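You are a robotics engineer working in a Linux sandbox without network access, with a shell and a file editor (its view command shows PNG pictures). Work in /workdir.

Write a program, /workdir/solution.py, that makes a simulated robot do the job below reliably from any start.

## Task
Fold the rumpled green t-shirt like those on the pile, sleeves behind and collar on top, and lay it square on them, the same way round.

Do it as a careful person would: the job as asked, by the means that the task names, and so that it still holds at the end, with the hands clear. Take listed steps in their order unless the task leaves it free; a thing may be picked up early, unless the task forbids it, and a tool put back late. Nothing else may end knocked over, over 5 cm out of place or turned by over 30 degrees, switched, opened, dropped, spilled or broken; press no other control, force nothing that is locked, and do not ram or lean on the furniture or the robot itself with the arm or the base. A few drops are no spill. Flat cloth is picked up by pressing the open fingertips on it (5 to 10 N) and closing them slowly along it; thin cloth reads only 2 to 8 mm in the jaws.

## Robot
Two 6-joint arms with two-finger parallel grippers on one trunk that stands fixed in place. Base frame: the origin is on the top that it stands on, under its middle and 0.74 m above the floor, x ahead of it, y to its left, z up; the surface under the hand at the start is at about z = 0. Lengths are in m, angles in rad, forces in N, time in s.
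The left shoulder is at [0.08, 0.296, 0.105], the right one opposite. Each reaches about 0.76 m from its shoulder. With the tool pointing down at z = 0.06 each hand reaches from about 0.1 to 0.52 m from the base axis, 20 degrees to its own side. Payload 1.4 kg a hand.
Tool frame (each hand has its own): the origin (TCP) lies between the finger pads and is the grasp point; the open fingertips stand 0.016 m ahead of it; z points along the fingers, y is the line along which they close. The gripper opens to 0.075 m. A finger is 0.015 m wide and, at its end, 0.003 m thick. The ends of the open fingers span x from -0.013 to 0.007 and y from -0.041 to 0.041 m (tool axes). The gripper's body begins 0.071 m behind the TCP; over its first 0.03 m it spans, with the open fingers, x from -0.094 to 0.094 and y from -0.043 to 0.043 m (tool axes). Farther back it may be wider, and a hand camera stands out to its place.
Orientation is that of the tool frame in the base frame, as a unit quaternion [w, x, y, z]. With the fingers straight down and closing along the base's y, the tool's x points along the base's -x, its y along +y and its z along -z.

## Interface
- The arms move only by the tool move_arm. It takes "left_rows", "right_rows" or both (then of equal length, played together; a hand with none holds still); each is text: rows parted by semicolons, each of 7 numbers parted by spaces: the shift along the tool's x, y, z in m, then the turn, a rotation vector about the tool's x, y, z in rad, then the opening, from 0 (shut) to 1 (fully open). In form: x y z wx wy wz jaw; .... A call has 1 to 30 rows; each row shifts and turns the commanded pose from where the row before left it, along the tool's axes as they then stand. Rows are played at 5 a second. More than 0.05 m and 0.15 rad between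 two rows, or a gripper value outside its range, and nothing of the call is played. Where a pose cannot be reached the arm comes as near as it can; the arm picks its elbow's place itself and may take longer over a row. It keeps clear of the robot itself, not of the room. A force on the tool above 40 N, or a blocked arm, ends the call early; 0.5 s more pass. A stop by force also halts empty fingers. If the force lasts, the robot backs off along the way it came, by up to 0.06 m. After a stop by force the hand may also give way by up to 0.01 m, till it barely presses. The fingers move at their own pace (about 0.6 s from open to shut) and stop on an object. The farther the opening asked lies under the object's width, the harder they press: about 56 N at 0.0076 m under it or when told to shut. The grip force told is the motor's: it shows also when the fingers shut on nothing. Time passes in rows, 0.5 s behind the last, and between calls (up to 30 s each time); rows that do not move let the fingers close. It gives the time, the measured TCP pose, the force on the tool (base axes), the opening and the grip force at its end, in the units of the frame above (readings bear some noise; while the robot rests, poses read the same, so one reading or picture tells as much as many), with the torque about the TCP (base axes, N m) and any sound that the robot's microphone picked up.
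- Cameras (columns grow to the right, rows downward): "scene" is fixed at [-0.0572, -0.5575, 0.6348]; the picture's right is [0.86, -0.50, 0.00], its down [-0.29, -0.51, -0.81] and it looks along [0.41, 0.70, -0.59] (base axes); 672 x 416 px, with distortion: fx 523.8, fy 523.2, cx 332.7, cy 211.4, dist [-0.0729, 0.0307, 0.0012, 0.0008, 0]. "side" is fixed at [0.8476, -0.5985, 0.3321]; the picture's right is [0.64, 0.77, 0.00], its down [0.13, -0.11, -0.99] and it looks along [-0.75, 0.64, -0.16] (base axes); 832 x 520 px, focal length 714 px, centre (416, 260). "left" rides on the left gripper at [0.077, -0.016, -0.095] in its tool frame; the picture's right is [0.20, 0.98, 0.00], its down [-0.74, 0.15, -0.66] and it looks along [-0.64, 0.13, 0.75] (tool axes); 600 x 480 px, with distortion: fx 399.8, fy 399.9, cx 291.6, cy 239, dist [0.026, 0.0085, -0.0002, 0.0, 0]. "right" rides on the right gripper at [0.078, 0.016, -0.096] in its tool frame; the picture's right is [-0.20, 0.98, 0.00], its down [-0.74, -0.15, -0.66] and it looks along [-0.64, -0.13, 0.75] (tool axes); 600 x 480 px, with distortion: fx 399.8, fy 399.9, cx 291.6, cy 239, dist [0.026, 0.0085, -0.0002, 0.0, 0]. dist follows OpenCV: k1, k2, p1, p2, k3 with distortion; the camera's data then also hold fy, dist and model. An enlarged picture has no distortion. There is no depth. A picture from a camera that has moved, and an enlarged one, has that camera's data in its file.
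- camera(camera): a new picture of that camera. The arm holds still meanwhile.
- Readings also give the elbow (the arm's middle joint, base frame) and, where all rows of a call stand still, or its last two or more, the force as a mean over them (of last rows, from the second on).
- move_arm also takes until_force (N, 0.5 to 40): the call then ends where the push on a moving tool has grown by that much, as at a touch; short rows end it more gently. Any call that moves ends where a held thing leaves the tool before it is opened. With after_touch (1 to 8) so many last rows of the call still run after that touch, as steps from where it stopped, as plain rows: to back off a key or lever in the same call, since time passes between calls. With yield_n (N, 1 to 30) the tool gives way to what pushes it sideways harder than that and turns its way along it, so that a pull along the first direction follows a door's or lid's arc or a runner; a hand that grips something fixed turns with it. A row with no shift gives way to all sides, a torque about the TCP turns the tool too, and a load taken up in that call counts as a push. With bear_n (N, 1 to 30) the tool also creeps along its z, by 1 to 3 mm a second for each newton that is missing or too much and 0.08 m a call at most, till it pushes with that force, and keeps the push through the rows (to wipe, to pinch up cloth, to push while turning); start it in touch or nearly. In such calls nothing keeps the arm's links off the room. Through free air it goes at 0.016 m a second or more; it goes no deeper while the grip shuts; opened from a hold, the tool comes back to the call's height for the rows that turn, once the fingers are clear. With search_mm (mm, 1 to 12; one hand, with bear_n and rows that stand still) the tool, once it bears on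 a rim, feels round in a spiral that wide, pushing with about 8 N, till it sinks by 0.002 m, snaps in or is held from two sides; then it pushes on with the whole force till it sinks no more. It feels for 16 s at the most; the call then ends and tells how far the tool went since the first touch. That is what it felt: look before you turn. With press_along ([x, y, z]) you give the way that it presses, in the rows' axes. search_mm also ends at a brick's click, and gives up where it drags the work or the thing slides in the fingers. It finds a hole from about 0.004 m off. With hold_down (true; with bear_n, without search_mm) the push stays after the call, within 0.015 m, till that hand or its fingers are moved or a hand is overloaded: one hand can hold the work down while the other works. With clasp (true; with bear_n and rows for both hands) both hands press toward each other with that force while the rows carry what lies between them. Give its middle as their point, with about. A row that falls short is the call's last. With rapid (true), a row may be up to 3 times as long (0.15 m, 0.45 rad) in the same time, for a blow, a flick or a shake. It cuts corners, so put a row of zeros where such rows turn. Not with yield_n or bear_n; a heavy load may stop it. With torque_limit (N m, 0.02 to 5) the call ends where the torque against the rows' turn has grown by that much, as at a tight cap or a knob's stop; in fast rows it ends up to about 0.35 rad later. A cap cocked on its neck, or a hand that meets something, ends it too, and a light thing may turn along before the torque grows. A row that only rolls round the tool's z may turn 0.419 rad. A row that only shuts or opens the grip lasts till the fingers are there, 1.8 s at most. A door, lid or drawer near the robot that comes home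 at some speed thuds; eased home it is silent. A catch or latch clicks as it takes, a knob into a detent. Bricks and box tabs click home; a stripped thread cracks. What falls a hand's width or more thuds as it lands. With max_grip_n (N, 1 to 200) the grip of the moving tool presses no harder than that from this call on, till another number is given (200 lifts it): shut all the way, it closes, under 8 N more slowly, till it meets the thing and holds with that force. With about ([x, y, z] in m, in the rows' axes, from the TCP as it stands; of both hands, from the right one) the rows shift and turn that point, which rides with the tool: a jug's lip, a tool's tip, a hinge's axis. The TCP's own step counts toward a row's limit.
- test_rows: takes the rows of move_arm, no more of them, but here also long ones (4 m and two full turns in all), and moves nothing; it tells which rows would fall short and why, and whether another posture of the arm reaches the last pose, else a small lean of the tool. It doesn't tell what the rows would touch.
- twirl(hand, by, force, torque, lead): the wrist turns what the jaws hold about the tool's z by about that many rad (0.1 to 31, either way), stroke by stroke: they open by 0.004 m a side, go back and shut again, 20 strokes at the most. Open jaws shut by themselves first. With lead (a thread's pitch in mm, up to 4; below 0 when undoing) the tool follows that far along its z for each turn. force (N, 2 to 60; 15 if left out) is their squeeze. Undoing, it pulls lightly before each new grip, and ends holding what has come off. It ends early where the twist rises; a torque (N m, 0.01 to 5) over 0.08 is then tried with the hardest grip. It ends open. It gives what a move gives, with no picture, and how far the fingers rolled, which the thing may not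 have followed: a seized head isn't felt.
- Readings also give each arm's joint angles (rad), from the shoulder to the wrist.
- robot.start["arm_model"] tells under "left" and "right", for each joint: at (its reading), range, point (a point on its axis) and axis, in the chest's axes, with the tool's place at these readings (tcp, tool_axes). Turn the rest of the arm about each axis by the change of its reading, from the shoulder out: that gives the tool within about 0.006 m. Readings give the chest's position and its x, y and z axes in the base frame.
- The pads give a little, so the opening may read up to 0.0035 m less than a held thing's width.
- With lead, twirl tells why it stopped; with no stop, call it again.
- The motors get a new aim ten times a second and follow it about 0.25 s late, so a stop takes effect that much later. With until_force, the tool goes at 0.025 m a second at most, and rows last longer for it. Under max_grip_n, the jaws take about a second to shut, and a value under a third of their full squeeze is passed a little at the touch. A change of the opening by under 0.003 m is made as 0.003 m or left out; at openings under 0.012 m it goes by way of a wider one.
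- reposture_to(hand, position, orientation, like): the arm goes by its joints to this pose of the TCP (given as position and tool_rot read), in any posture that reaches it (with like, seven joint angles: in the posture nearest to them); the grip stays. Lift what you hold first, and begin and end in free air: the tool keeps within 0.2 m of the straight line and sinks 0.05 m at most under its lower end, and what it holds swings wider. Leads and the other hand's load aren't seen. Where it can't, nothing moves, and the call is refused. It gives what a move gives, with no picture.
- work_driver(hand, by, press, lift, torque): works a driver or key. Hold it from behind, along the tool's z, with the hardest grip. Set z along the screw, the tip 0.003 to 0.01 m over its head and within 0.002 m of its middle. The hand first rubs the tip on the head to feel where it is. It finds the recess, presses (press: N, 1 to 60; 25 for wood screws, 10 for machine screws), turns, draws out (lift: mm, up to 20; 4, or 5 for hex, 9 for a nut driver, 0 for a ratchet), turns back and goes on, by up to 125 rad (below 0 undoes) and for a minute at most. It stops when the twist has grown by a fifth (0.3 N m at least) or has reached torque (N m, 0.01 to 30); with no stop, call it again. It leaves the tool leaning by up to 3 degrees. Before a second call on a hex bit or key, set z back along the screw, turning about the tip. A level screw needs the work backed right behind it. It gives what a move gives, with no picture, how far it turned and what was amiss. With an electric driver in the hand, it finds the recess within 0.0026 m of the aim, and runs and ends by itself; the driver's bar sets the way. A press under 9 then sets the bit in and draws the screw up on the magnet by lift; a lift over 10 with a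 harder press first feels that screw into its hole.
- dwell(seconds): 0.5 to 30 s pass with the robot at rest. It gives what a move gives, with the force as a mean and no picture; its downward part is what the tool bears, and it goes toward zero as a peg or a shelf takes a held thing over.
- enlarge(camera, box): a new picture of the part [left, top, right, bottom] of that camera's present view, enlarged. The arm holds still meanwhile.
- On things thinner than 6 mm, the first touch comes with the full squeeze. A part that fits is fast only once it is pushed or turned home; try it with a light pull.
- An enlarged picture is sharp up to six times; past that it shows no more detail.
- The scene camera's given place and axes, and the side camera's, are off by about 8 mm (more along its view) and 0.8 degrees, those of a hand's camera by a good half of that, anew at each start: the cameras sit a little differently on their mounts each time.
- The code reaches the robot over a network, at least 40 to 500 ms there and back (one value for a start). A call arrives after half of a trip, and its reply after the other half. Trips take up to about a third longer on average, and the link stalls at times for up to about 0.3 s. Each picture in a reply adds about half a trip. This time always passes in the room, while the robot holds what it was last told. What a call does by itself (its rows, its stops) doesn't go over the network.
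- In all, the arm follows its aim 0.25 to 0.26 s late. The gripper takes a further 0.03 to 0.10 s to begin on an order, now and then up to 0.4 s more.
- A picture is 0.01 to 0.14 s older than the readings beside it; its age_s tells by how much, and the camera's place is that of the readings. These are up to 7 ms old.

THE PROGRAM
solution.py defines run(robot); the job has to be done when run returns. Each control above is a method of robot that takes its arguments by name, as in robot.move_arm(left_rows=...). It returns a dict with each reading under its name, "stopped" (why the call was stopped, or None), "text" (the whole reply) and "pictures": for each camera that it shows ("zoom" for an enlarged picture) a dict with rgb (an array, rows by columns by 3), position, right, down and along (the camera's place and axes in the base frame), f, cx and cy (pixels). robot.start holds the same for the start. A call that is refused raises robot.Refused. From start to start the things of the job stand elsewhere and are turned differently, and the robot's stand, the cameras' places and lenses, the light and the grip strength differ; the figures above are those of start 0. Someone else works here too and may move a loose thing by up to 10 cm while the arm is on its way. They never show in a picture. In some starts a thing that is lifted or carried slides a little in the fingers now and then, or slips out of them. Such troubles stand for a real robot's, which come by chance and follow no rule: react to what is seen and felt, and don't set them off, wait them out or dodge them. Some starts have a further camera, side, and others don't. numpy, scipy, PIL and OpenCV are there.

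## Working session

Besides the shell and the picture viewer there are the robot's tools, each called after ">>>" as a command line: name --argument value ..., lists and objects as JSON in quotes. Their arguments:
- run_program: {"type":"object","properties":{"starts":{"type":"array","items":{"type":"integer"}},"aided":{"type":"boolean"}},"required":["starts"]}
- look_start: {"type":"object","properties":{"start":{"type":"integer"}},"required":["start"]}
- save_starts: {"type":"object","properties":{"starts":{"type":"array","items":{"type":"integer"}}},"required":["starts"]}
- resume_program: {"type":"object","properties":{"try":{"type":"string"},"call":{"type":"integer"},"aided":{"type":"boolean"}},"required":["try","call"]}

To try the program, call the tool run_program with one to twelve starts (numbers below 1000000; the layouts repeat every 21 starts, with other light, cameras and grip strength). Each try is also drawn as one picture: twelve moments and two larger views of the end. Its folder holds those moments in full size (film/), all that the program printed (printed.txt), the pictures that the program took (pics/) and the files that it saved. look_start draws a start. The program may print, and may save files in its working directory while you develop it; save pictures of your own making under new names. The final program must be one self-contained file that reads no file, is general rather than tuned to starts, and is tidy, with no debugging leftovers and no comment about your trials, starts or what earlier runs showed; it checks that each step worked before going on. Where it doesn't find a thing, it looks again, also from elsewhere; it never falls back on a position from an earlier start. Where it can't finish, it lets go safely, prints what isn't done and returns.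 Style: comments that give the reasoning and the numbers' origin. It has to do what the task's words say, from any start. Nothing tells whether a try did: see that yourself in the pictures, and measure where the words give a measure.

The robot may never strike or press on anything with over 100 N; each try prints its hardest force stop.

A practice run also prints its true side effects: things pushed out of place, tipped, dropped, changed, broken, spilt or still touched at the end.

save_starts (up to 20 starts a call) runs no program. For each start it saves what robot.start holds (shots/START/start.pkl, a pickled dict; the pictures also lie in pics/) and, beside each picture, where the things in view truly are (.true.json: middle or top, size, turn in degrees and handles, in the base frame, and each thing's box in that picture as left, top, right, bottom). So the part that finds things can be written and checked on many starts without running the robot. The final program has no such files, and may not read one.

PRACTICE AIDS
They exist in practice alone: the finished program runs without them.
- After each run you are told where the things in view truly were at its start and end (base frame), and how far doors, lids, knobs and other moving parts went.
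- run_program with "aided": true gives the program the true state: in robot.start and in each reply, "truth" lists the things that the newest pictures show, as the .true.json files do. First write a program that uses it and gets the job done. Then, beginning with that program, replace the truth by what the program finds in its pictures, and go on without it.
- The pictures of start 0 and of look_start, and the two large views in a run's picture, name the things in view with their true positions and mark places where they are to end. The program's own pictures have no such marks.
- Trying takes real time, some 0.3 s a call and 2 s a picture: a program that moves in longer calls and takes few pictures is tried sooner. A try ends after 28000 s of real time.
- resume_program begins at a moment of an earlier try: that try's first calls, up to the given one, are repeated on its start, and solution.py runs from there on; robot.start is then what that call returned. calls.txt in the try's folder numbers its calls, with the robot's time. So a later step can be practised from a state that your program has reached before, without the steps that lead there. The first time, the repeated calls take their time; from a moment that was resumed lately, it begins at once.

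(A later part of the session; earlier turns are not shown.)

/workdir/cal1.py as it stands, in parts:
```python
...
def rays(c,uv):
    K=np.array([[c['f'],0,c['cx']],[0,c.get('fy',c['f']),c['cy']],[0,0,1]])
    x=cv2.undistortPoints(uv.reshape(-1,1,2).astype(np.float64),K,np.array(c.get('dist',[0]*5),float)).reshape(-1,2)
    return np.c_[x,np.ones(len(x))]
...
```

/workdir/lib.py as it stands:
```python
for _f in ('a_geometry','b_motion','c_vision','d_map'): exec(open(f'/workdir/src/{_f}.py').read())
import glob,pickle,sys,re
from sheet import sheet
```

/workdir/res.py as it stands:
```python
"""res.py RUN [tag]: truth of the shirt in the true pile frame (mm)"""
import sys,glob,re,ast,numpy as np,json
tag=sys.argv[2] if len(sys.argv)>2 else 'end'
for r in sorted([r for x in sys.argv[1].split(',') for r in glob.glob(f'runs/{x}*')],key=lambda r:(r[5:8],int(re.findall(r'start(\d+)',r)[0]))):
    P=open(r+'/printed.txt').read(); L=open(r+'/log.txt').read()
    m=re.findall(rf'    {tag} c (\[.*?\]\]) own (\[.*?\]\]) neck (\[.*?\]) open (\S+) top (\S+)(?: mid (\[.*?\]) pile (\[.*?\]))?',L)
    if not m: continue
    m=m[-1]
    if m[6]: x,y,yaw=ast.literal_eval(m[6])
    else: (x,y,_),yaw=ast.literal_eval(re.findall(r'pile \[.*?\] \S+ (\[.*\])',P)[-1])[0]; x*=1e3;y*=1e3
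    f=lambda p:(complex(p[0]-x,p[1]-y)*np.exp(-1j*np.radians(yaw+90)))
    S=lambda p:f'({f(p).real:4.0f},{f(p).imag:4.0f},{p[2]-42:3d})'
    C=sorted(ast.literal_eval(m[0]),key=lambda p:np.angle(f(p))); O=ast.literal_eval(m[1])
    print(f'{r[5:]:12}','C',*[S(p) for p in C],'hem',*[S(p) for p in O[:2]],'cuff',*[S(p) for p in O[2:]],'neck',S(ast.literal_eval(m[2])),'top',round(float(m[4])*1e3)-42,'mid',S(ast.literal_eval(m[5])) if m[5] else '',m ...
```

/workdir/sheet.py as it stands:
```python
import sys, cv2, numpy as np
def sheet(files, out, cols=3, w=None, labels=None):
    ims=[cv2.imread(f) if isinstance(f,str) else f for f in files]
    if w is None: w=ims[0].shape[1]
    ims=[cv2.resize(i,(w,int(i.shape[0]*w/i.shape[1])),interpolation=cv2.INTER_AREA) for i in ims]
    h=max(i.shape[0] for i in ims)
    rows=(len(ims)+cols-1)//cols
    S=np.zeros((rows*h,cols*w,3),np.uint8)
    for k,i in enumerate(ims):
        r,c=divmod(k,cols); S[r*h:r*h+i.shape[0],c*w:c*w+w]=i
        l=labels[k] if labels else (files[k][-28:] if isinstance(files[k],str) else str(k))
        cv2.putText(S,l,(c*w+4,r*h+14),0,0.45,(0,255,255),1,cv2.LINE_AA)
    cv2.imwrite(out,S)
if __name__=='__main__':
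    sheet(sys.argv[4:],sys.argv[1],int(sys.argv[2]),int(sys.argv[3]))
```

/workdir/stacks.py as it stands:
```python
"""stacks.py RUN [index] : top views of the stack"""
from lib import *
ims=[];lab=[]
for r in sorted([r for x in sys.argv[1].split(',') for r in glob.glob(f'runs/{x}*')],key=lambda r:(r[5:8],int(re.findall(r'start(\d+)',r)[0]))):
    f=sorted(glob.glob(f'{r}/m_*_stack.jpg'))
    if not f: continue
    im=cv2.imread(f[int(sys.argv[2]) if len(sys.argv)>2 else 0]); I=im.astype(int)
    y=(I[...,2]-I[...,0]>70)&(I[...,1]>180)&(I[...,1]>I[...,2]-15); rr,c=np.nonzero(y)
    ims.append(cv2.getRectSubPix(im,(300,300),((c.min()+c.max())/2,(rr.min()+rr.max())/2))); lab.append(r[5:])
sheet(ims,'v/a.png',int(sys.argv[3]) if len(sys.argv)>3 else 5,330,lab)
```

```bash
cd /workdir; cp solution.py keep/sol_042.py; for t in laid first pat home; do echo $t; python res.py 042 $t | awk -v t=$t '{ if (t=="laid"||t=="first") {sub(/.*top/,"top"); printf "%s | ", $2} else {sub(/hem.*neck/,"neck"); print} }'; echo; done; python stacks.py 042 -1 4
```

```text
laid
47 | 48 | 45 | 52 | 52 | 47 | 51 | 51 | 55 | 54 | 43 | 49 | 
first
37 | 34 | 38 | 43 | 38 | 32 | 40 | 43 | 42 | 35 | 34 | 38 | 
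pat
042_start0   C (-117, -90, 22) (  94, -98,  3) (  82,  90, 14) ( -93,  93,  9) neck (  99, -12,  1) top 35 mid ( -13,   0, 10) 0.3
042_start1   C (-112, -69, 14) ( 106, -69,  5) (  98,  96,  1) (-105,  78, 23) neck ( 109,   3,  1) top 32 mid (  -7,   4, 12) 0.28
042_start2   C (-104, -61, 17) ( 124, -71,  1) ( 116,  80, 11) ( -98,  83, 20) neck ( 118,  -4, -9) top 33 mid (   5,   1, 12) 0.28
042_start3   C ( -99, -68, 20) ( 107, -69, 16) ( 106,  85, 10) (-101,  84, 15) neck ( 109,   9,  2) top 37 mid (  -5,   6, 13) 0.28
042_start4   C (-118, -70, 27) ( 104, -85,  6) ( 104,  94, 12) (-106,  85, 23) neck ( 109,   6,  1) top 36 mid ( -11,   7, 11) 0.31
042_start6   C (-115, -79, 20) (  98, -91,  7) (  99,  99, 18) (-107,  80, 14) neck ( 103,  -2,  1) top 30 mid (  -9,   7, 11) 0.29
042_start8   C (-106, -56,  7) ( 104, -92,  6) ( 108,  85,  7) ( -99,  83,  3) neck ( 112,  -2,  2) top 35 mid ( -11,  10, 12) 0.29
042_start9   C ( -96, -85,  3) ( 101, -89,  4) ( 106,  92, 19) ( -99,  88, 23) neck ( 105, -11,  1) top 34 mid (  -8,   8, 11) 0.29
042_start10  C ( -72, -82, 19) ( 132, -48,  4) ( 101, 102, 11) ( -95,  87,  5) neck ( 116,   4, -2) top 39 mid (   1,   8, 12) 0.29
042_start12  C (-109, -83, 17) ( 109, -86,  7) ( 106,  99, 14) (-104,  86, 15) neck ( 113,  14,  2) top 28 mid (  -5,   6, 10) 0.31
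042_start17  C (-111, -65, 13) ( 100, -79,  8) (  96, 110,  5) (-111,  89, 24) neck ( 106,  -5,  1) top 30 mid (  -7,  13, 11) 0.29
042_start23  C (-114, -64, 30) ( 113, -89,  0) ( 105, 108,  3) (-104,  85, 16) neck ( 116,  13,  1) top 35 mid (  -5,   5, 11) 0.3

home
042_start0   C (-117, -95, 22) (  94,-104,  4) (  89,  76, 16) ( -92,  89, 10) neck ( 100, -18,  1) top 36 mid ( -14,  -5, 10) 0.29
042_start1   C (-112, -74, 13) ( 105, -77,  5) ( 104,  86,  4) (-107,  70, 25) neck ( 110,  -7,  1) top 34 mid (  -6,  -3, 12) 0.27
042_start2   C (-104, -70, 17) ( 124, -82, -1) ( 115,  69,  8) ( -97,  73, 21) neck ( 119, -15,-11) top 33 mid (   6,  -9, 12) 0.27
042_start3   C (-109, -60, 16) ( 104, -73, 16) ( 108,  82,  9) (-101,  85, 15) neck ( 109,   5,  2) top 37 mid (  -6,   5, 13) 0.28
042_start4   C (-118, -75, 26) ( 105, -88,  6) ( 104,  91, 13) (-110,  72, 31) neck ( 111,   2,  1) top 40 mid ( -10,   2, 11) 0.3
042_start6   C (-117, -79, 19) (  97, -99,  6) ( 104,  84, 18) (-103,  78, 15) neck ( 105, -10,  1) top 32 mid (  -8,   2, 11) 0.29
042_start8   C (-106, -59,  7) ( 103, -95,  5) ( 105,  77,  2) (-102,  75,  4) neck ( 110,  -4,  2) top 36 mid ( -12,   7, 12) 0.29
042_start9   C ( -95, -80,  3) ( 101, -87,  4) ( 109,  95, 20) ( -96,  91, 23) neck ( 108,  -9,  1) top 34 mid (  -7,  12, 11) 0.29
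042_start10  C ( -75, -81, 18) ( 131, -55,  4) ( 104,  88, 13) (-101,  75, 25) neck ( 116,  -1, -2) top 39 mid (   1,   5, 12) 0.29
042_start12  C (-110, -88, 17) ( 109, -93,  7) ( 110,  76, 15) (-102,  83, 17) neck ( 115,   5,  2) top 29 mid (  -4,   1, 11) 0.31
042_start17  C (-117, -60, 14) (  94, -79,  7) (  95, 110,  4) (-106,  96, 11) neck ( 103,  -4,  1) top 30 mid ( -10,  15, 11) 0.28
042_start23  C (-119, -65, 30) ( 109, -91,  1) (  98, 105, -2) (-108,  84, 18) neck ( 113,  12,  1) top 35 mid (  -9,   3, 11) 0.3
```

View /workdir/v/a.png

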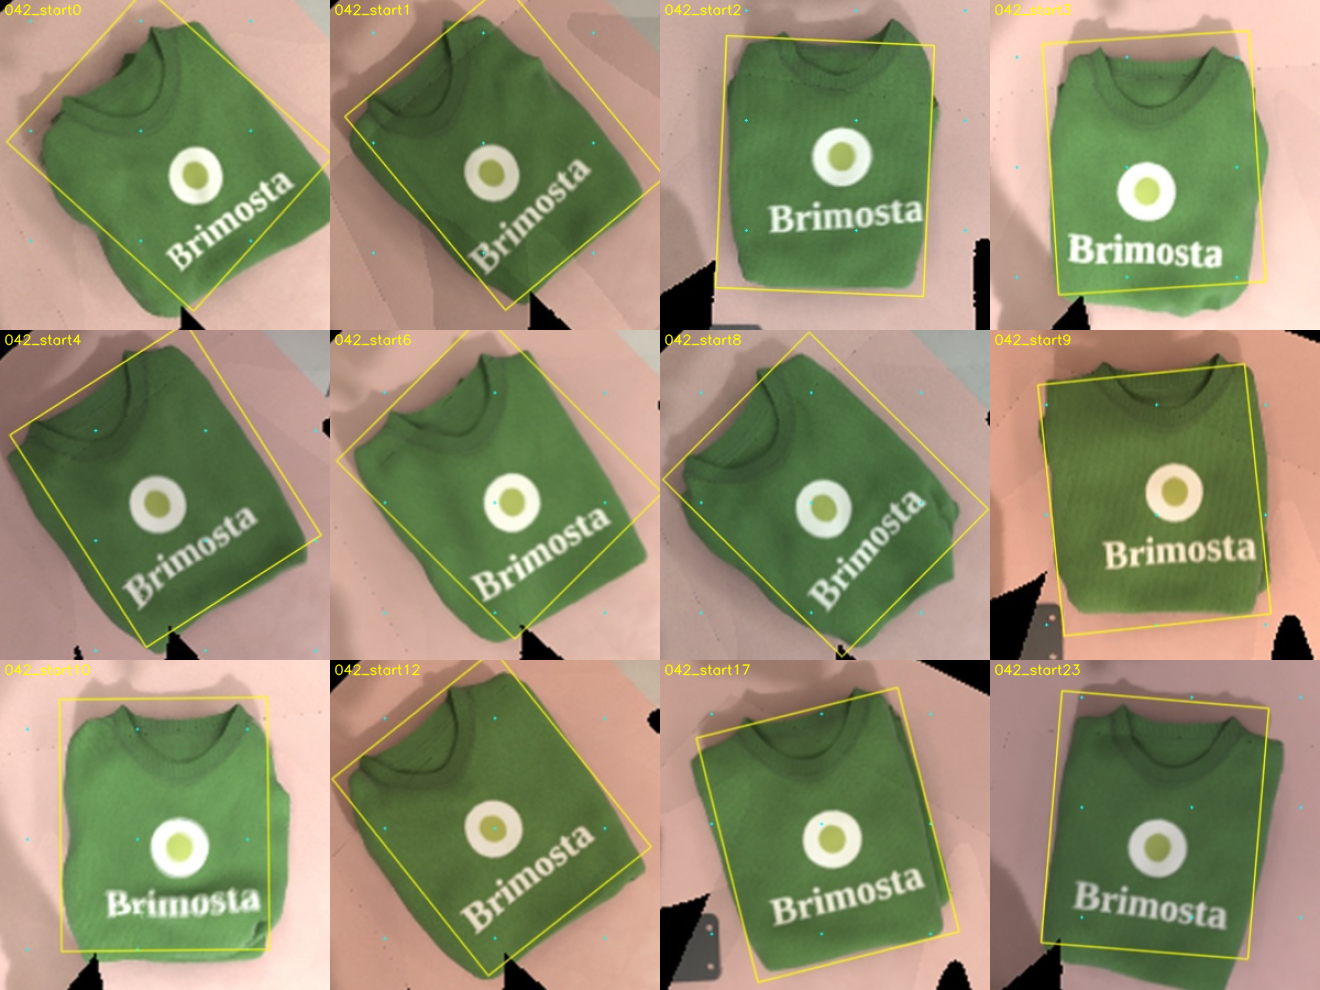

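```bash
cd /workdir && cat maps.py; python - <<'E'
from lib import *
import glob
ims=[];lab=[]
for s in (0,9,8,4):
    for f in sorted(glob.glob(f'runs/042_start{s}/m_*_spread.jpg')+glob.glob(f'runs/042_start{s}/m_*_halve.jpg')):
        im=cv2.imread(f); ims.append(im[160:790,220:850]); lab.append(f[9:])
sheet(ims,'v/a.png',4,350,lab)
E
```

```text
"""maps.py RUN tags(comma) cols w : cropped maps / photos, per start"""
from lib import *
runs=sorted([r for x in sys.argv[1].split(',') for r in glob.glob(f'runs/{x}*')],key=lambda r:(r[5:8],int(re.findall(r'start(\d+)',r)[0])))
ims=[];lab=[]
for r in runs:
    for tag in sys.argv[2].split(','):
        for f in sorted(glob.glob(f'{r}/{tag[0]}_*{tag[1:]}.jpg')):
            im=cv2.imread(f)
            if tag[0]=='m':
                g=(im[...,1].astype(int)-im[...,2]>12).astype(np.uint8); g=cv2.morphologyEx(g,cv2.MORPH_OPEN,np.ones((7,7)))
                n,l,st,c=cv2.connectedComponentsWithStats(g); k=1+st[1:,4].argmax() if n>1 else 0
                if 'half' in tag: k=1+np.where(st[1:,4]>8000,c[1:,0],1e9).argmin()
                h=180 if re.search('end|pile|pack',tag) else 290; cx,cy=int(st[k,0]+st[k,2]/2),int(st[k,1]+st[k,3]/2)
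                im=cv2.getRectSubPix(im,(2*h,int(2*h*(0.55 if 'strip' in tag and len(sys.argv)>5 else 1))),(cx,cy))
            ims.append(im); lab.append(r[5:].replace('start','s')+' '+f.split('/')[-1][6:-4])
sheet(ims,'v/a.png',int(sys.argv[3]),int(sys.argv[4]),lab); print(len(ims))
```

View /workdir/v/a.png

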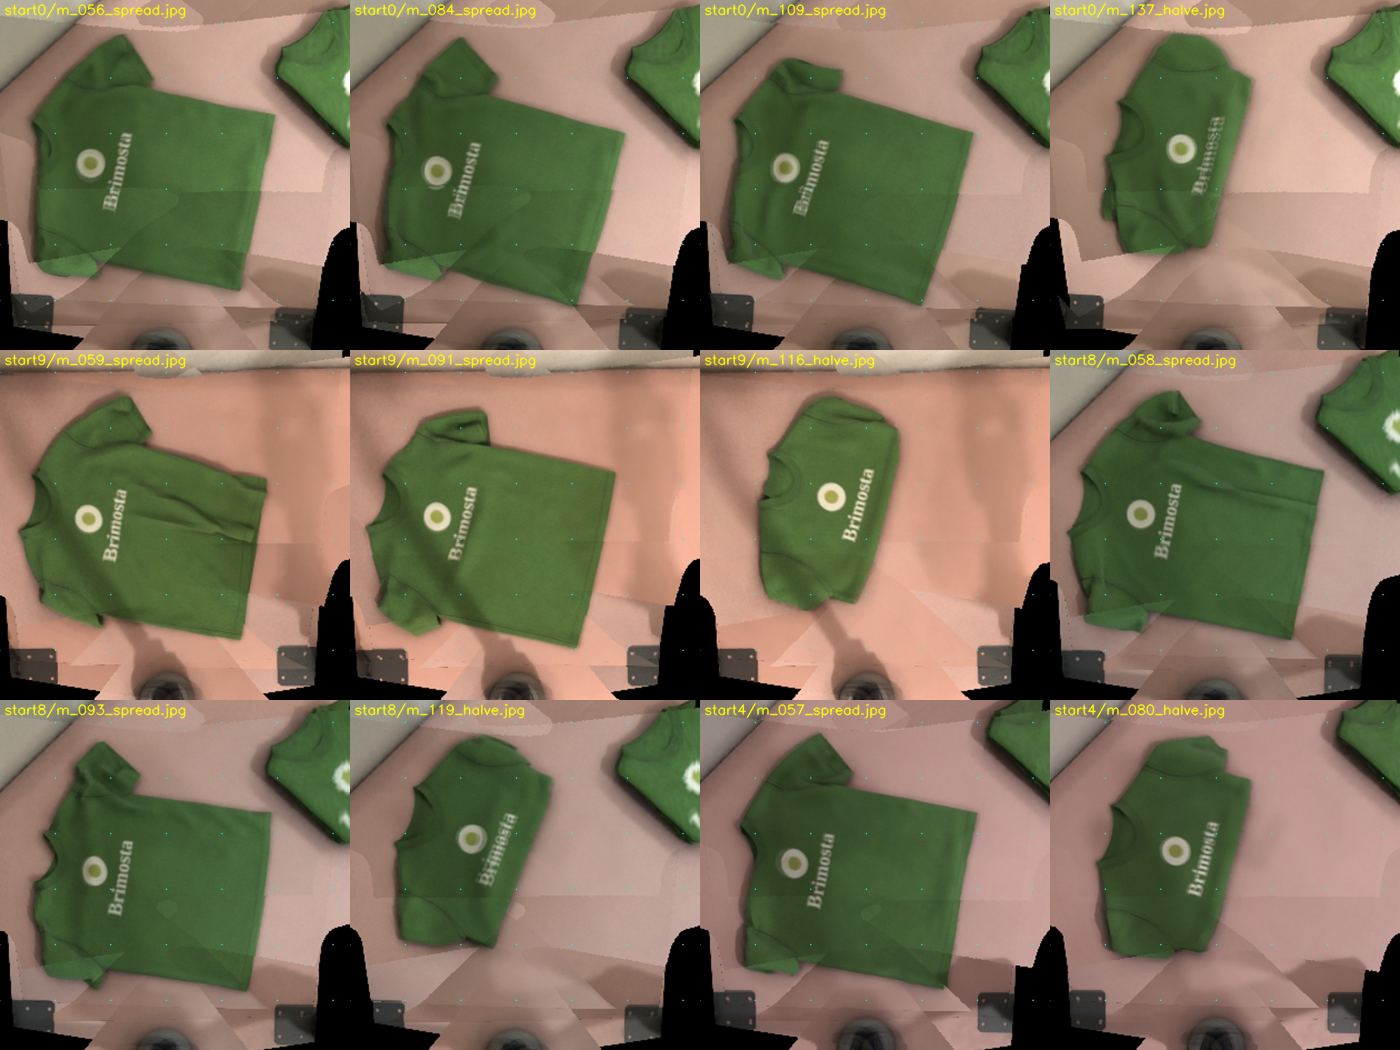

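```bash
cd /workdir && awk '/\[9[4-9]\]/,/\[113\]/' runs/042_start8/log.txt | cut -c1-200; grep -l "held thing" runs/*/log.txt; for r in 040 042; do grep -h "^gaps" runs/${r}_*/log.txt | awk '{printf "%s/%s ", $2*1000,$3*1000}'; echo; done; grep -h "^confirmed" runs/042_*/log.txt; grep -h "^differs" runs/04[02]_*/log.txt | sort -k2,2n | tail -5;  grep -h "^differs" runs/04[02]_*/log.txt | sort -k3,3n | tail -5; grep -h "^shoulders" runs/04[02]_*/log.txt | sed 's/np.float64//g' | cut -c1-120
```

```text
[94] 2s t=167.2 n=16   | l [174  46 101] F[ 0 -1  0] g74.9/0 | r [430   8 103] F[-3 -4 -2] g74.9/0
differs 0 0 3375
differs 0 0 3415
[97] 5s t=169.9 n=3   | l [174  47  21] F[0 2 0] g30.0/0 | r [437  13  17] F[0 1 0] g30.0/0
[98] 2s t=170.6 n=1   | l [172  47  19] F[-1  1  1] g30.0/0 | r [435  12  14] F[2 2 1] g30.0/0
[99] 3s t=171.4 n=1   | l [172  47  18] F[1 0 1] g30.0/0 | r [433  11  14] F[ 3  2 -1] g30.0/0
[100] 6s t=172.8 n=4 {'bear_n': 8}  | l [173  45  10] F[0 0 5] g30.0/0
[101] 7s t=174.1 n=4 {'bear_n': 8}  | l [174  43  10] F[-1  0  8] g30.0/0
[102] 6s t=175.5 n=4 {'bear_n': 8}  | r [435  12   8] F[5 4 2] g30.0/0
[103] 7s t=176.8 n=4 {'bear_n': 8}  | r [437  14   7] F[2 3 5] g30.0/0
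   pinch miss {'left': array([ 2., -4., 10.]), 'right': array([3., 3., 7.])}
[104] 17s t=179.5 n=1 {'max_grip_n': 25}  | l [176  40  10] F[0 3 7] g1.7/34 | r [438  15   7] F[0 1 3] g3.4/29
[105] 6s t=180.3 n=1   | l [171  52  29] F[ 0  1 -4] g1.4/32 | r [431   9  21] F[-2 -3 -3] g3.4/29
gaps 0.0014 0.0034
[106] 34s t=183.1 n=11   | l [275 232 222] F[ 1 -4  2] g1.4/33 | r [534 168 230] F[-4 -2  0] g2.9/27
[107] 92s t=187.6 n=16  stopped in row 16 (left hand): the held thing left the tool; the commanded pose is now the | l [209  16  21] F[0 0 0] g0.0/13 | r [469 -54  15] F[ 0 -1  0] g2.9/27
[108] 5s t=188.3 n=1   | r [469 -54  15] F[2 0 1] g2.9/27
[109] 5s t=189.5 n=1   | l [212  20  25] F[1 1 0] g74.6/0 | r [470 -44  23] F[-2  0  1] g74.9/0
[110] 1s t=190.7 n=3   | l [209  17 120] F[-1  5 -2] g74.6/0 | r [468 -52 108] F[ 0  0 -2] g74.9/0
[111] 3s t=194.1 n=14   | l [254 301 299] F[ 2 -1  3] g74.6/0 | r [ 257 -302  311] F[0 0 2] g74.9/0
[112] 4s t=196.8 n=11   | l [255 302 296] F[ 0 -2  1] g74.6/0 | r [ 170 -133  358] F[ 1 -2  2] g74.9/0
[114] 1s t=198.5 n=4   | l [255 302 297] F[ 1 -2  1] g74.6/0 | r [297 -61 392] F[-1 -1 -3] g74.9/0
[116] 2s t=201.2 n=10   | l [172 133 363] F[0 2 1] g74.6/0 | r [ 255 -300  297] F[0 1 2] g74.9/0
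[118] 1s t=202.7 n=4   | l [298  65 390] F[-1  1 -4] g74.6/0 | r [ 255 -305  296] F[ 0  0 -3] g74.9/0
    halve c [[207, 205, 6], [194, 43, 23], [494, -59, 15], [552, 111, 13]] own [[250, 175, 1], [554, 103, 5], [552, 17, 1], [237, 191, 2]] neck [423, 192, 2] open 0.5 top 0.033 mid [380, 83, 9] pile [
lay [ 0.344 -0.014  0.   ] 68.5 0.0021 0.227 [np.float64(0.204), np.float64(0.226), np.float64(0.215), np.float64(0.228), np.float64(0.214)]
lay [ 0.344 -0.014  0.   ] 68.5 0.0021 0.227 [np.float64(0.204), np.float64(0.226), np.float64(0.215), np.float64(0.228), np.float64(0.214)]
[120] 4s t=205.9 n=12   | l [255 299 301] F[0 0 2] g74.6/0 | r [ 507 -315  292] F[-4  2 -5] g74.9/0
[122] 1s t=207.2 n=3   | l [255 303 296] F[ 0 -1  2] g74.6/0 | r [ 506 -360  259] F[0 0 1] g74.9/0
pile [ 0.496 -0.311  0.   ] 45 0.208 0.173 1000
    pile c [[207, 205, 6], [194, 43, 23], [494, -59, 15], [552, 111, 13]] own [[250, 175, 1], [554, 103, 5], [552, 17, 1], [237, 191, 2]] neck [423, 192, 2] open 0.5 top 0.033 mid [380, 83, 9] pile [5
[124] 3s t=210.9 n=15   | r [ 500 -309  134] F[-4  1  0] g74.9/0
[125] 1s t=211.9 n=2   | r [ 505 -307   64] F[2 0 2] g74.9/0
[126] 0s t=212.7 n=1   | r [ 500 -307   57] F[ 6 -1  2] g74.9/0
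[127] 1s t=213.4 n=1   | r [ 499 -306   57] F[-6 -1 -2] g74.9/0
[128] 2s t=214.8 n=4 {'bear_n': 8}  | r [ 501 -305   46] F[2 0 1] g74.9/0
[129] 3s t=216.2 n=4 {'bear_n': 8}  | r [ 502 -305   40] F[ 3 -1  4] g74.9/0
[130] 3s t=217.6 n=4 {'bear_n': 8}  | r [ 503 -305   38] F[5 0 7] g74.9/0
[131] 2s t=219.0 n=4 {'bear_n': 8}  | r [ 502 -306   37] F[4 0 8] g74.9/0
[132] 5s t=221.7 n=11 {'bear_n': 8}  | r [ 411 -210   39] F[ 3 -2  9] g74.6/0
[133] 2s t=223.1 n=4   | r [ 369 -214   95] F[ 0  1 -2] g74.9/0
[134] 4s t=227.3 n=18   | l [254 302 297] F[ 0 -1  0] g74.6/0 | r [ 379 -218  304] F[ 0  1 -2] g74.9/0
[136] 2s t=228.6 n=3   | l [255 303 297] F[ 0 -1 -3] g74.6/0 | r [ 382 -268  278] F[1 1 0] g74.9/0
pile [ 0.386 -0.217  0.   ] 83 0.209 0.174 1050
    pile c [[207, 205, 6], [194, 43, 23], [494, -59, 15], [552, 111, 13]] own [[250, 175, 1], [554, 103, 5], [552, 17, 1], [237, 191, 2]] neck [423, 192, 2] open 0.5 top 0.033 mid [380, 83, 9] pile [3
[138] 4s t=233.0 n=18   | r [ 386 -213  137] F[-1 -1  2] g74.9/0
[139] 1s t=233.9 n=2   | r [ 387 -211   63] F[1 0 1] g74.9/0
[140] 2s t=235.3 n=4 {'bear_n': 8}  | r [ 385 -211   49] F[0 0 2] g74.9/0
[141] 2s t=236.7 n=4 {'bear_n': 8}  | r [ 387 -210   41] F[1 0 5] g74.9/0
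[142] 3s t=238.0 n=4 {'bear_n': 8}  | r [ 388 -210   38] F[0 0 7] g74.9/0
[143] 3s t=239.4 n=4 {'bear_n': 8}  | r [ 388 -210   38] F[1 0 8] g74.9/0
[144] 4s t=241.6 n=8 {'bear_n': 8}  | r [ 386 -224   36] F[-7  0 10] g74.9/0
[145] 2s t=242.7 n=3   | r [ 393 -222  106] F[-1  1 -3] g74.9/0
[146] 3s t=246.7 n=17   | l [255 303 298] F[-1 -1 -2] g74.6/0 | r [ 380 -225  302] F[-1  0  1] g74.9/0
[148] 1s t=248.0 n=3   | l [254 303 299] F[ 0 -2  0] g74.6/0 | r [ 383 -268  276] F[ 0 -1  1] g74.9/0
pile [ 0.378 -0.228  0.   ] 79 0.209 0.174 1037
    pile c [[207, 205, 6], [194, 43, 23], [494, -59, 15], [552, 111, 13]] own [[250, 175, 1], [554, 103, 5], [552, 17, 1], [237, 191, 2]] neck [423, 192, 2] open 0.5 top 0.033 mid [380, 83, 9] pile [3
lay [ 0.344 -0.014  0.   ] 68.5 0.0021 0.227 [np.float64(0.204), np.float64(0.226), np.float64(0.215), np.float64(0.228), np.float64(0.214)]
[150] 7s t=253.8 n=25   | l [330 191 106] F[0 1 0] g74.6/0 | r [270  37 107] F[ 0 -2  1] g74.9/0
differs 0 0 4172
differs 0 0 3327
[153] 3s t=255.3 n=3   | l [331 190  22] F[ 2 -2  1] g54.7/0 | r [273  41  22] F[0 0 2] g55.0/0
[154] 5s t=256.1 n=1   | l [331 190  22] F[-1 -1  2] g54.7/0 | r [269  37  17] F[-2 -4 -1] g55.0/0
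[155] 5s t=256.8 n=1   | l [330 192  20] F[1 0 2] g54.7/0 | r [269  37  18] F[-1 -1 -1] g55.0/0
[156] 9s t=258.2 n=4 {'bear_n': 8}  | l [330 191   8] F[0 0 1] g54.7/0
[157] 10s t=259.6 n=4 {'bear_n': 8}  | l [330 192   4] F[1 0 8] g54.7/0
[158] 8s t=260.9 n=4 {'bear_n': 8}  | l [330 191   4] F[ 0  0 10] g54.7/0
[159] 9s t=262.3 n=4 {'bear_n': 8}  | r [270  40  12] F[0 0 1] g55.0/0
[160] 10s t=263.6 n=4 {'bear_n': 8}  | r [272  43   9] F[ 0 -1  7] g55.0/0
[161] 10s t=265.0 n=4 {'bear_n': 8}  | r [273  45   9] F[0 0 8] g55.0/0
   pinch miss {'left': array([-0.,  0.,  1.]), 'right': array([3., 6., 6.])}
[162] 34s t=268.9 n=1 {'max_grip_n': 25}  | l [338 189   4] F[-1  0  7] g4.3/28 | r [276  51   9] F[ 0 -1  6] g5.5/29
[163] 8s t=269.8 n=1   | l [325 194  21] F[ 0 -1 -2] g4.3/28 | r [272  42  24] F[3 4 0] g5.5/29
gaps 0.0043 0.0055
[164] 45s t=275.4 n=25   | l [ 328 -127  392] F[ 0  5 -6] g4.1/26 | r [ 291 -291  395] F[-1  2  0] g5.3/28
[165] 14s t=278.0 n=10   | l [ 328 -127  392] F[ 0  3 -4] g4.1/26 | r [ 290 -292  395] F[1 1 1] g5.3/27
[166] 23s t=281.4 n=14   | l [ 460 -154  224] F[1 0 2] g4.1/26 | r [ 429 -318  213] F[-3  0 -2] g5.3/28
[167] 39s t=284.6 n=13   | l [ 325 -131   59] F[ 2 -4  0] g4.1/26 | r [ 292 -292   71] F[1 0 4] g5.3/27
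[168] 58s t=290.6 n=1   | l [ 326 -132   60] F[0 0 1] g22.1/0 | r [ 290 -292   68] F[1 0 1] g22.1/0
[169] 14s t=292.6 n=7   | l [ 301 -120  180] F[ 0 -3  1] g22.1/0 | r [ 273 -288  186] F[-2  2 -3] g22.1/0
[170] 4s t=296.9 n=19   | l [257 305 308] F[ 0 -1  1] g22.1/0
    laid c [[313, -104, 53], [286, -305, 46], [421, -331, 54], [490, -128, 53]] own [[375, -161, 44], [360, -173, 43], [358, -199, 43], [379, -184, 55]] neck [403, -109, 44] open 0.28 top 0.093 mid [3
[171] 6s t=302.1 n=23   | r [ 249 -449  243] F[ 0  1 -2] g74.9/0
    laidpic c [[313, -104, 53], [286, -305, 46], [421, -331, 54], [490, -128, 53]] own [[375, -161, 44], [360, -173, 43], [358, -199, 43], [379, -184, 55]] neck [403, -109, 44] open 0.28 top 0.093 mid
[173] 1s t=303.1 n=2   | l [251 302 296] F[0 2 3] g22.1/0
[174] 3s t=305.9 n=10   | r [ 433 -288  165] F[1 0 1] g74.9/0
[175] 42s t=312.6 n=30   | r [ 308 -263   58] F[0 2 4] g74.9/0
[176] 47s t=319.1 n=30   | r [ 379 -242   56] F[2 0 2] g74.9/0
[177] 18s t=321.9 n=11   | r [ 388 -183  104] F[-3 -1 -2] g74.9/0
[178] 1s t=322.8 n=2   | r [ 389 -181  162] F[ 1  0 -1] g74.9/0
    first c [[308, -106, 52], [287, -304, 45], [430, -325, 59], [490, -128, 52]] own [[374, -159, 43], [360, -172, 43], [358, -198, 42], [379, -183, 53]] neck [401, -110, 44] open 0.29 top 0.082 mid [
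[179] 2s t=325.4 n=10   | r [ 248 -451  249] F[ 1 -1  3] g74.9/0
    firstpic c [[308, -106, 52], [287, -304, 45], [430, -325, 59], [490, -128, 52]] own [[374, -159, 43], [360, -172, 43], [358, -198, 42], [379, -183, 53]] neck [401, -110, 44] open 0.29 top 0.082 mi
[181] 1s t=326.4 n=2   | l [254 302 295] F[-1  1 -3] g22.1/0
[182] 2s t=329.0 n=10   | r [ 443 -293  162] F[-6 -2 -4] g74.9/0
[183] 29s t=335.9 n=30   | r [ 464 -189   91] F[6 1 2] g74.9/0
[184] 40s t=342.5 n=30   | r [ 429 -211   72] F[0 0 0] g74.9/0
[185] 32s t=349.1 n=30   | r [ 296 -237   70] F[1 0 1] g74.9/0
[186] 45s t=355.6 n=30   | r [ 325 -271   54] F[0 0 4] g74.9/0
[187] 47s t=362.2 n=30   | r [ 341 -165  103] F[-1  0  0] g74.9/0
[188] 1s t=363.1 n=2   | r [ 341 -165  163] F[ 0  0 -2] g74.9/0
[189] 3s t=366.7 n=15   | l [255 303 297] F[ 0  1 -1] g74.6/0 | r [ 375 -212  309] F[3 0 3] g74.9/0
[191] 1s t=368.0 n=3   | l [256 303 297] F[-1  0 -2] g74.6/0 | r [ 377 -260  274] F[0 1 0] g74.9/0
    stack c [[317, -97, 49], [287, -302, 45], [423, -330, 49], [491, -129, 48]] own [[374, -159, 44], [362, -172, 43], [358, -198, 42], [380, -184, 53]] neck [403, -107, 44] open 0.29 top 0.077 mid [3
    pat c [[317, -97, 49], [287, -302, 45], [423, -330, 49], [491, -129, 48]] own [[374, -159, 44], [362, -172, 43], [358, -198, 42], [380, -184, 53]] neck [403, -107, 44] open 0.29 top 0.077 mid [372
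[193] 2s t=370.0 n=6   | r [ 251 -450  242] F[2 0 2] g74.9/0
    patpic c [[317, -97, 49], [287, -302, 45], [423, -330, 49], [491, -129, 48]] own [[374, -159, 44], [362, -172, 43], [358, -198, 42], [380, -184, 53]] neck [403, -107, 44] open 0.29 top 0.077 mid [
[195] 1s t=370.9 n=1   | l [256 303 297] F[-1  0 -3] g74.6/0 | r [ 251 -450  242] F[1 0 2] g74.9/0
[196] 2s t=372.4 n=5   | l [256 302 298] F[-1  2 -2] g74.6/0 | r [ 252 -303  297] F[1 1 0] g74.9/0
[197] 2s t=375.9 n=7   | r [ 243 -134  141] F[0 2 2] g74.9/0
[198] 1s t=377.1 n=3   | r [ 241 -132   27] F[ 0 -1  0] g74.9/0
[199] 1s t=378.5 n=4 {'bear_n': 4}  | r [ 241 -133   15] F[1 0 1] g74.9/0
[200] 1s t=379.8 n=4 {'bear_n': 4}  | r [ 240 -133    7] F[-1  0  6] g74.9/0
[201] 1s t=381.2 n=4 {'bear_n': 4}  | r [ 240 -133    7] F[-1  2  6] g74.9/0
[202] 1s t=382.0 n=1   | r [ 238 -137   11] F[ 1 -1 -2] g74.9/0
[203] 1s t=382.9 n=2   | r [ 264 -138   16] F[-2  0  0] g74.9/0
[204] 4s t=383.9 n=2   | r [ 287 -139   10] F[-2  0  0] g74.9/0
[205] 10s t=385.1 n=3   | r [ 320 -136   12] F[-4 -2 -1] g74.9/0
[206] 11s t=386.2 n=3   | r [ 352 -138   12] F[-2  0  0] g74.9/0
[207] 13s t=387.4 n=3   | r [ 378 -145   13] F[-4 -1  2] g74.9/0
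[208] 12s t=388.6 n=3   | r [ 409 -154   13] F[-6 -1  4] g74.9/0
[209] 11s t=389.7 n=3   | r [ 437 -163   13] F[-4 -1  4] g74.9/0
[210] 10s t=390.9 n=3   | r [ 467 -175   13] F[-5  0  4] g74.9/0
[211] 5s t=392.2 n=4   | r [ 459 -154  118] F[4 3 2] g74.9/0
[212] 2s t=395.4 n=13   | l [254 301 299] F[0 3 2] g74.6/0 | r [ 491 -286  297] F[ 6 -3  3] g74.9/0
[214] 1s t=396.7 n=3   | l [253 302 298] F[0 0 2] g74.6/0 | r [ 487 -333  268] F[1 1 0] g74.9/0
    stack c [[362, -287, 46], [450, -394, 49], [630, -283, 48], [521, -155, 44]] own [[520, -232, 43], [502, -234, 43], [483, -251, 42], [509, -255, 53]] neck [577, -210, 44] open 0.29 top 0.077 mid [
[216] 2s t=400.0 n=12   | r [ 353 -201  140] F[1 2 2] g74.9/0
[217] 1s t=401.2 n=3   | r [ 353 -197   29] F[1 1 2] g74.9/0
[218] 1s t=402.5 n=4 {'bear_n': 4}  | r [ 353 -198   17] F[-1  1  2] g74.9/0
[219] 1s t=403.9 n=4 {'bear_n': 4}  | r [ 353 -198    6] F[1 0 3] g74.9/0
[220] 1s t=405.2 n=4 {'bear_n': 4}  | r [ 353 -197    6] F[0 1 5] g74.9/0
[221] 0s t=406.0 n=1   | r [ 348 -201    8] F[ 0  1 -2] g74.9/0
[222] 1s t=407.0 n=2   | r [ 367 -214   16] F[1 2 1] g74.9/0
[223] 3s t=407.9 n=2   | r [ 379 -228   13] F[0 1 1] g74.9/0
[224] 6s t=408.9 n=2   | r [ 383 -248    7] F[1 4 2] g74.9/0
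[225] 11s t=410.1 n=3   | r [ 389 -276    6] F[2 2 0] g74.9/0
[226] 5s t=411.4 n=4   | r [ 366 -260  126] F[-2 -1 -3] g74.9/0
[227] 3s t=414.8 n=14   | l [254 302 296] F[0 0 0] g74.6/0 | r [ 504 -304  297] F[-5  2 -4] g74.9/0
[229] 1s t=416.1 n=3   | l [255 303 297] F[0 0 0] g74.6/0 | r [ 502 -353  256] F[ 3 -1  2] g74.9/0
    stack c [[512, -168, 44], [384, -330, 46], [485, -418, 49], [645, -278, 47]] own [[527, -246, 43], [510, -250, 43], [494, -270, 42], [520, -270, 53]] neck [579, -215, 44] open 0.29 top 0.078 mid [
    home c [[512, -168, 44], [384, -330, 46], [485, -418, 49], [645, -278, 47]] own [[527, -246, 43], [510, -250, 43], [494, -270, 42], [520, -270, 53]] neck [579, -215, 44] open 0.29 top 0.078 mid [4
[231] 1s t=417.1 n=1   | l [255 303 297] F[ 0 -1 -1] g74.6/0 | r [ 502 -353  256] F[3 0 2] g74.9/0
[232] 2s t=419.9 n=11   | l [254 302 299] F[ 1 -2  1] g74.6/0 | r [ 256 -301  299] F[ 0 -1  2] g74.9/0
runs/015_start23/log.txt
runs/026_start13/log.txt
runs/026_start6/log.txt
runs/028_start10/log.txt
runs/028_start16/log.txt
runs/042_start8/log.txt
3.2/2.7 3.8/3.2 0/3 2.2/3 5.4/5.9 3.1/3.1 2.4/2.9 6.8/5.6 2.1/2.1 2.8/2.1 2.1/2.8 6.3/5.9 2.5/2.2 3.2/3.2 2.5/3.2 6.1/5.8 3.1/2 2/3.9 6.2/6.6 3/2.4 1.8/3 6/3.6 3.1/3.6 2.6/3.4 6/6 2.2/3.7 2.6/3.3 5.9/5.9 3/1.9 2.2/1.9 7/5.2 3.2/2.2 3.5/3.5 6.4/4.8 2.4/2.1 3.8/3.5 5.9/5.3 3.4/2.9 3.6/1.4 2.4/3.6 5.5/6.5 
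3.2/1.9 3.8/2.4 3.8/3.5 2.7/3 4.6/6.2 2.1/3.4 2.6/3.4 5.6/5.3 3.1/2 2.4/2.7 5.8/4.8 3.5/2.1 2.6/3.4 5.4/6.6 3.1/3.1 2.3/3.1 5.5/4.7 3.3/3.6 3.3/3 5.4/4.8 3.1/3.4 1.8/3.1 5.7/6 2.2/3 2.2/2.2 5.9/4.8 2.2/2.2 3.3/3.3 5.9/5.9 3.2/2.1 2.9/3 6/6.1 2.4/2.2 2.6/0 2.6/2.2 1.4/3.4 4.3/5.5 3.4/2.2 3.8/1.9 3.6/3.4 5/6.5 
confirmed [1.   0.99 0.76 0.79 0.98 0.96 0.95 0.91 0.94 0.96 0.96 0.95 0.98 0.91]
confirmed [1.   1.   0.8  0.87 0.99 0.96 0.94 0.98 0.9  0.99 0.99 0.99 0.88 0.96]
confirmed [1.   1.   0.83 0.94 0.95 0.99 0.77 0.87 0.97 1.   1.   1.   0.96 0.94]
confirmed [0.97 0.97 0.75 0.71 0.93 1.   0.93 0.87 0.96 0.99 0.99 0.92 0.98 0.96]
confirmed [1.   0.88 0.9  0.98 0.9  0.98 0.67 0.89 1.   0.97 1.   0.97 1.   0.85]
confirmed [1.   0.99 0.86 0.95 0.98 1.   0.91 0.96 0.99 0.99 1.   0.93 0.97 0.94]
confirmed [1.   1.   0.88 0.96 0.98 1.   0.9  1.   0.99 0.98 0.99 0.94 0.97 0.95]
confirmed [1.   1.   0.92 0.96 0.99 0.99 0.91 0.9  0.95 0.98 1.   0.93 0.96 0.89]
confirmed [0.98 0.99 0.78 0.82 0.99 0.97 0.82 0.96 0.97 0.91 0.99 0.92 0.99 0.94]
confirmed [0.97 0.99 0.92 0.79 0.96 0.98 0.86 0.93 0.95 0.99 0.99 0.98 0.98 0.92]
confirmed [0.99 0.99 0.91 0.76 0.95 0.96 0.87 0.97 0.94 0.97 0.99 0.94 0.97 0.91]
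confirmed [0.98 0.97 0.75 0.88 0.91 1.   0.84 1.   0.65 0.9  0.99 0.93 0.98 0.9 ]
differs 0 0 922
differs 0 4 1290
differs 20 0 4490
differs 24 0 3117
differs 39 0 3091
differs 0 0 922
differs 20 0 4490
differs 24 0 3117
differs 39 0 3091
differs 0 4 1290
shoulders [(0.0016219986171097727), (0.001599818455956547)] 0.23799272643870448 28.349146523870147
shoulders [(0.0062604544545323), (0.0024281966639193822)] 0.3716888378788804 -240.95769278463476
shoulders [(0.001329307605906532), (0.0015239215908653132)] 0.2333892497795877 -10.947738164186077
shoulders [(0.0016224879816817447), (0.0013979663728736478)] 0.23550049498379952 39.72212156775444
shoulders [(0.006454589126296606), (0.005740531970947665)] 0.12498947654311302 -245.32849388223744
shoulders [(0.0015406439508291244), (0.0013983935046935317)] 0.23555916949420316 38.236487740115905
shoulders [(0.006250388876749666), (0.0034535271257524454)] 0.34258952967793804 -209.73511775788975
shoulders [(0.0015052371007748388), (0.001329678402862982)] 0.23370728380616576 -1.1950311601075043
shoulders [(0.0014817493382065815), (0.0013690744119213877)] 0.23353538547427524 -26.352359825420635
shoulders [(0.0015115336654753062), (0.0014243318640294992)] 0.23265005822328577 -26.22726924977134
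shoulders [(0.0013495860055998446), (0.0016668061822302537)] 0.23507274979677364 -27.552914577760276
shoulders [(0.0014251071086767739), (0.0014566245224688925)] 0.23797880238438454 15.774491419209994
shoulders [(0.0014048064683764446), (0.001576838600203718)] 0.23345116377571146 40.3212599264977
shoulders [(0.001527104857019571), (0.0013488949052591307)] 0.23736150216792776 15.92369249024759
shoulders [(0.0014195363013530117), (0.0013908864224323294)] 0.22717195232963458 -19.4658694182568
shoulders [(0.006021235219579921), (0.007142381572508642)] 0.12636890824268146 27.61451049197487
shoulders [(0.0016412558289178023), (0.001661307057316892)] 0.2373148801962146 28.39919060981164
shoulders [(0.0051379322384618115), (0.0053775833037661095)] 0.22700888404553285 78.03994332232958
shoulders [(0.00576005855225835), (0.0033521943185950563)] 0.36621996780710986 -244.24529407025744
shoulders [(0.0012838379528115702), (0.001489586639670724)] 0.23446730648593744 37.89264625536181
shoulders [(0.0015147585402038497), (0.0015844681021371806)] 0.2317957981721059 -10.827256797828056
shoulders [(0.0011767603177351162), (0.001468792186912663)] 0.23531122518967834 46.84481832018872
shoulders [(0.0013595289425650178), (0.001386757102522075)] 0.23182302014251688 -1.077347368749571
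shoulders [(0.0015778308546775094), (0.0013672125690260759)] 0.23274553516504407 -26.17668656248751
shoulders [(0.0013787258604843538), (0.0016445274901391066)] 0.23231492718239924 -26.40807158906909
shoulders [(0.0013510418415145096), (0.001630514024170289)] 0.23468750557304852 -27.815797329299947
shoulders [(0.0014660708665231584), (0.0014619300285684262)] 0.23827263220171988 15.82033169848549
shoulders [(0.001733859952228073), (0.0015138809859562743)] 0.23731587988135566 28.076388679073872
shoulders [(0.0015168677757287133), (0.0016034084530985656)] 0.2343089190345913 44.55135297446046
shoulders [(0.005816686944568362), (0.005647947786326633)] 0.36674007621438015 -241.1225769173598
shoulders [(0.0014372645829595896), (0.0014012134444869988)] 0.22752081692826817 -19.437065449317714
shoulders [(0.005242635986505455), (0.005595736935452817)] 0.12591141048722343 26.602548411145392
```

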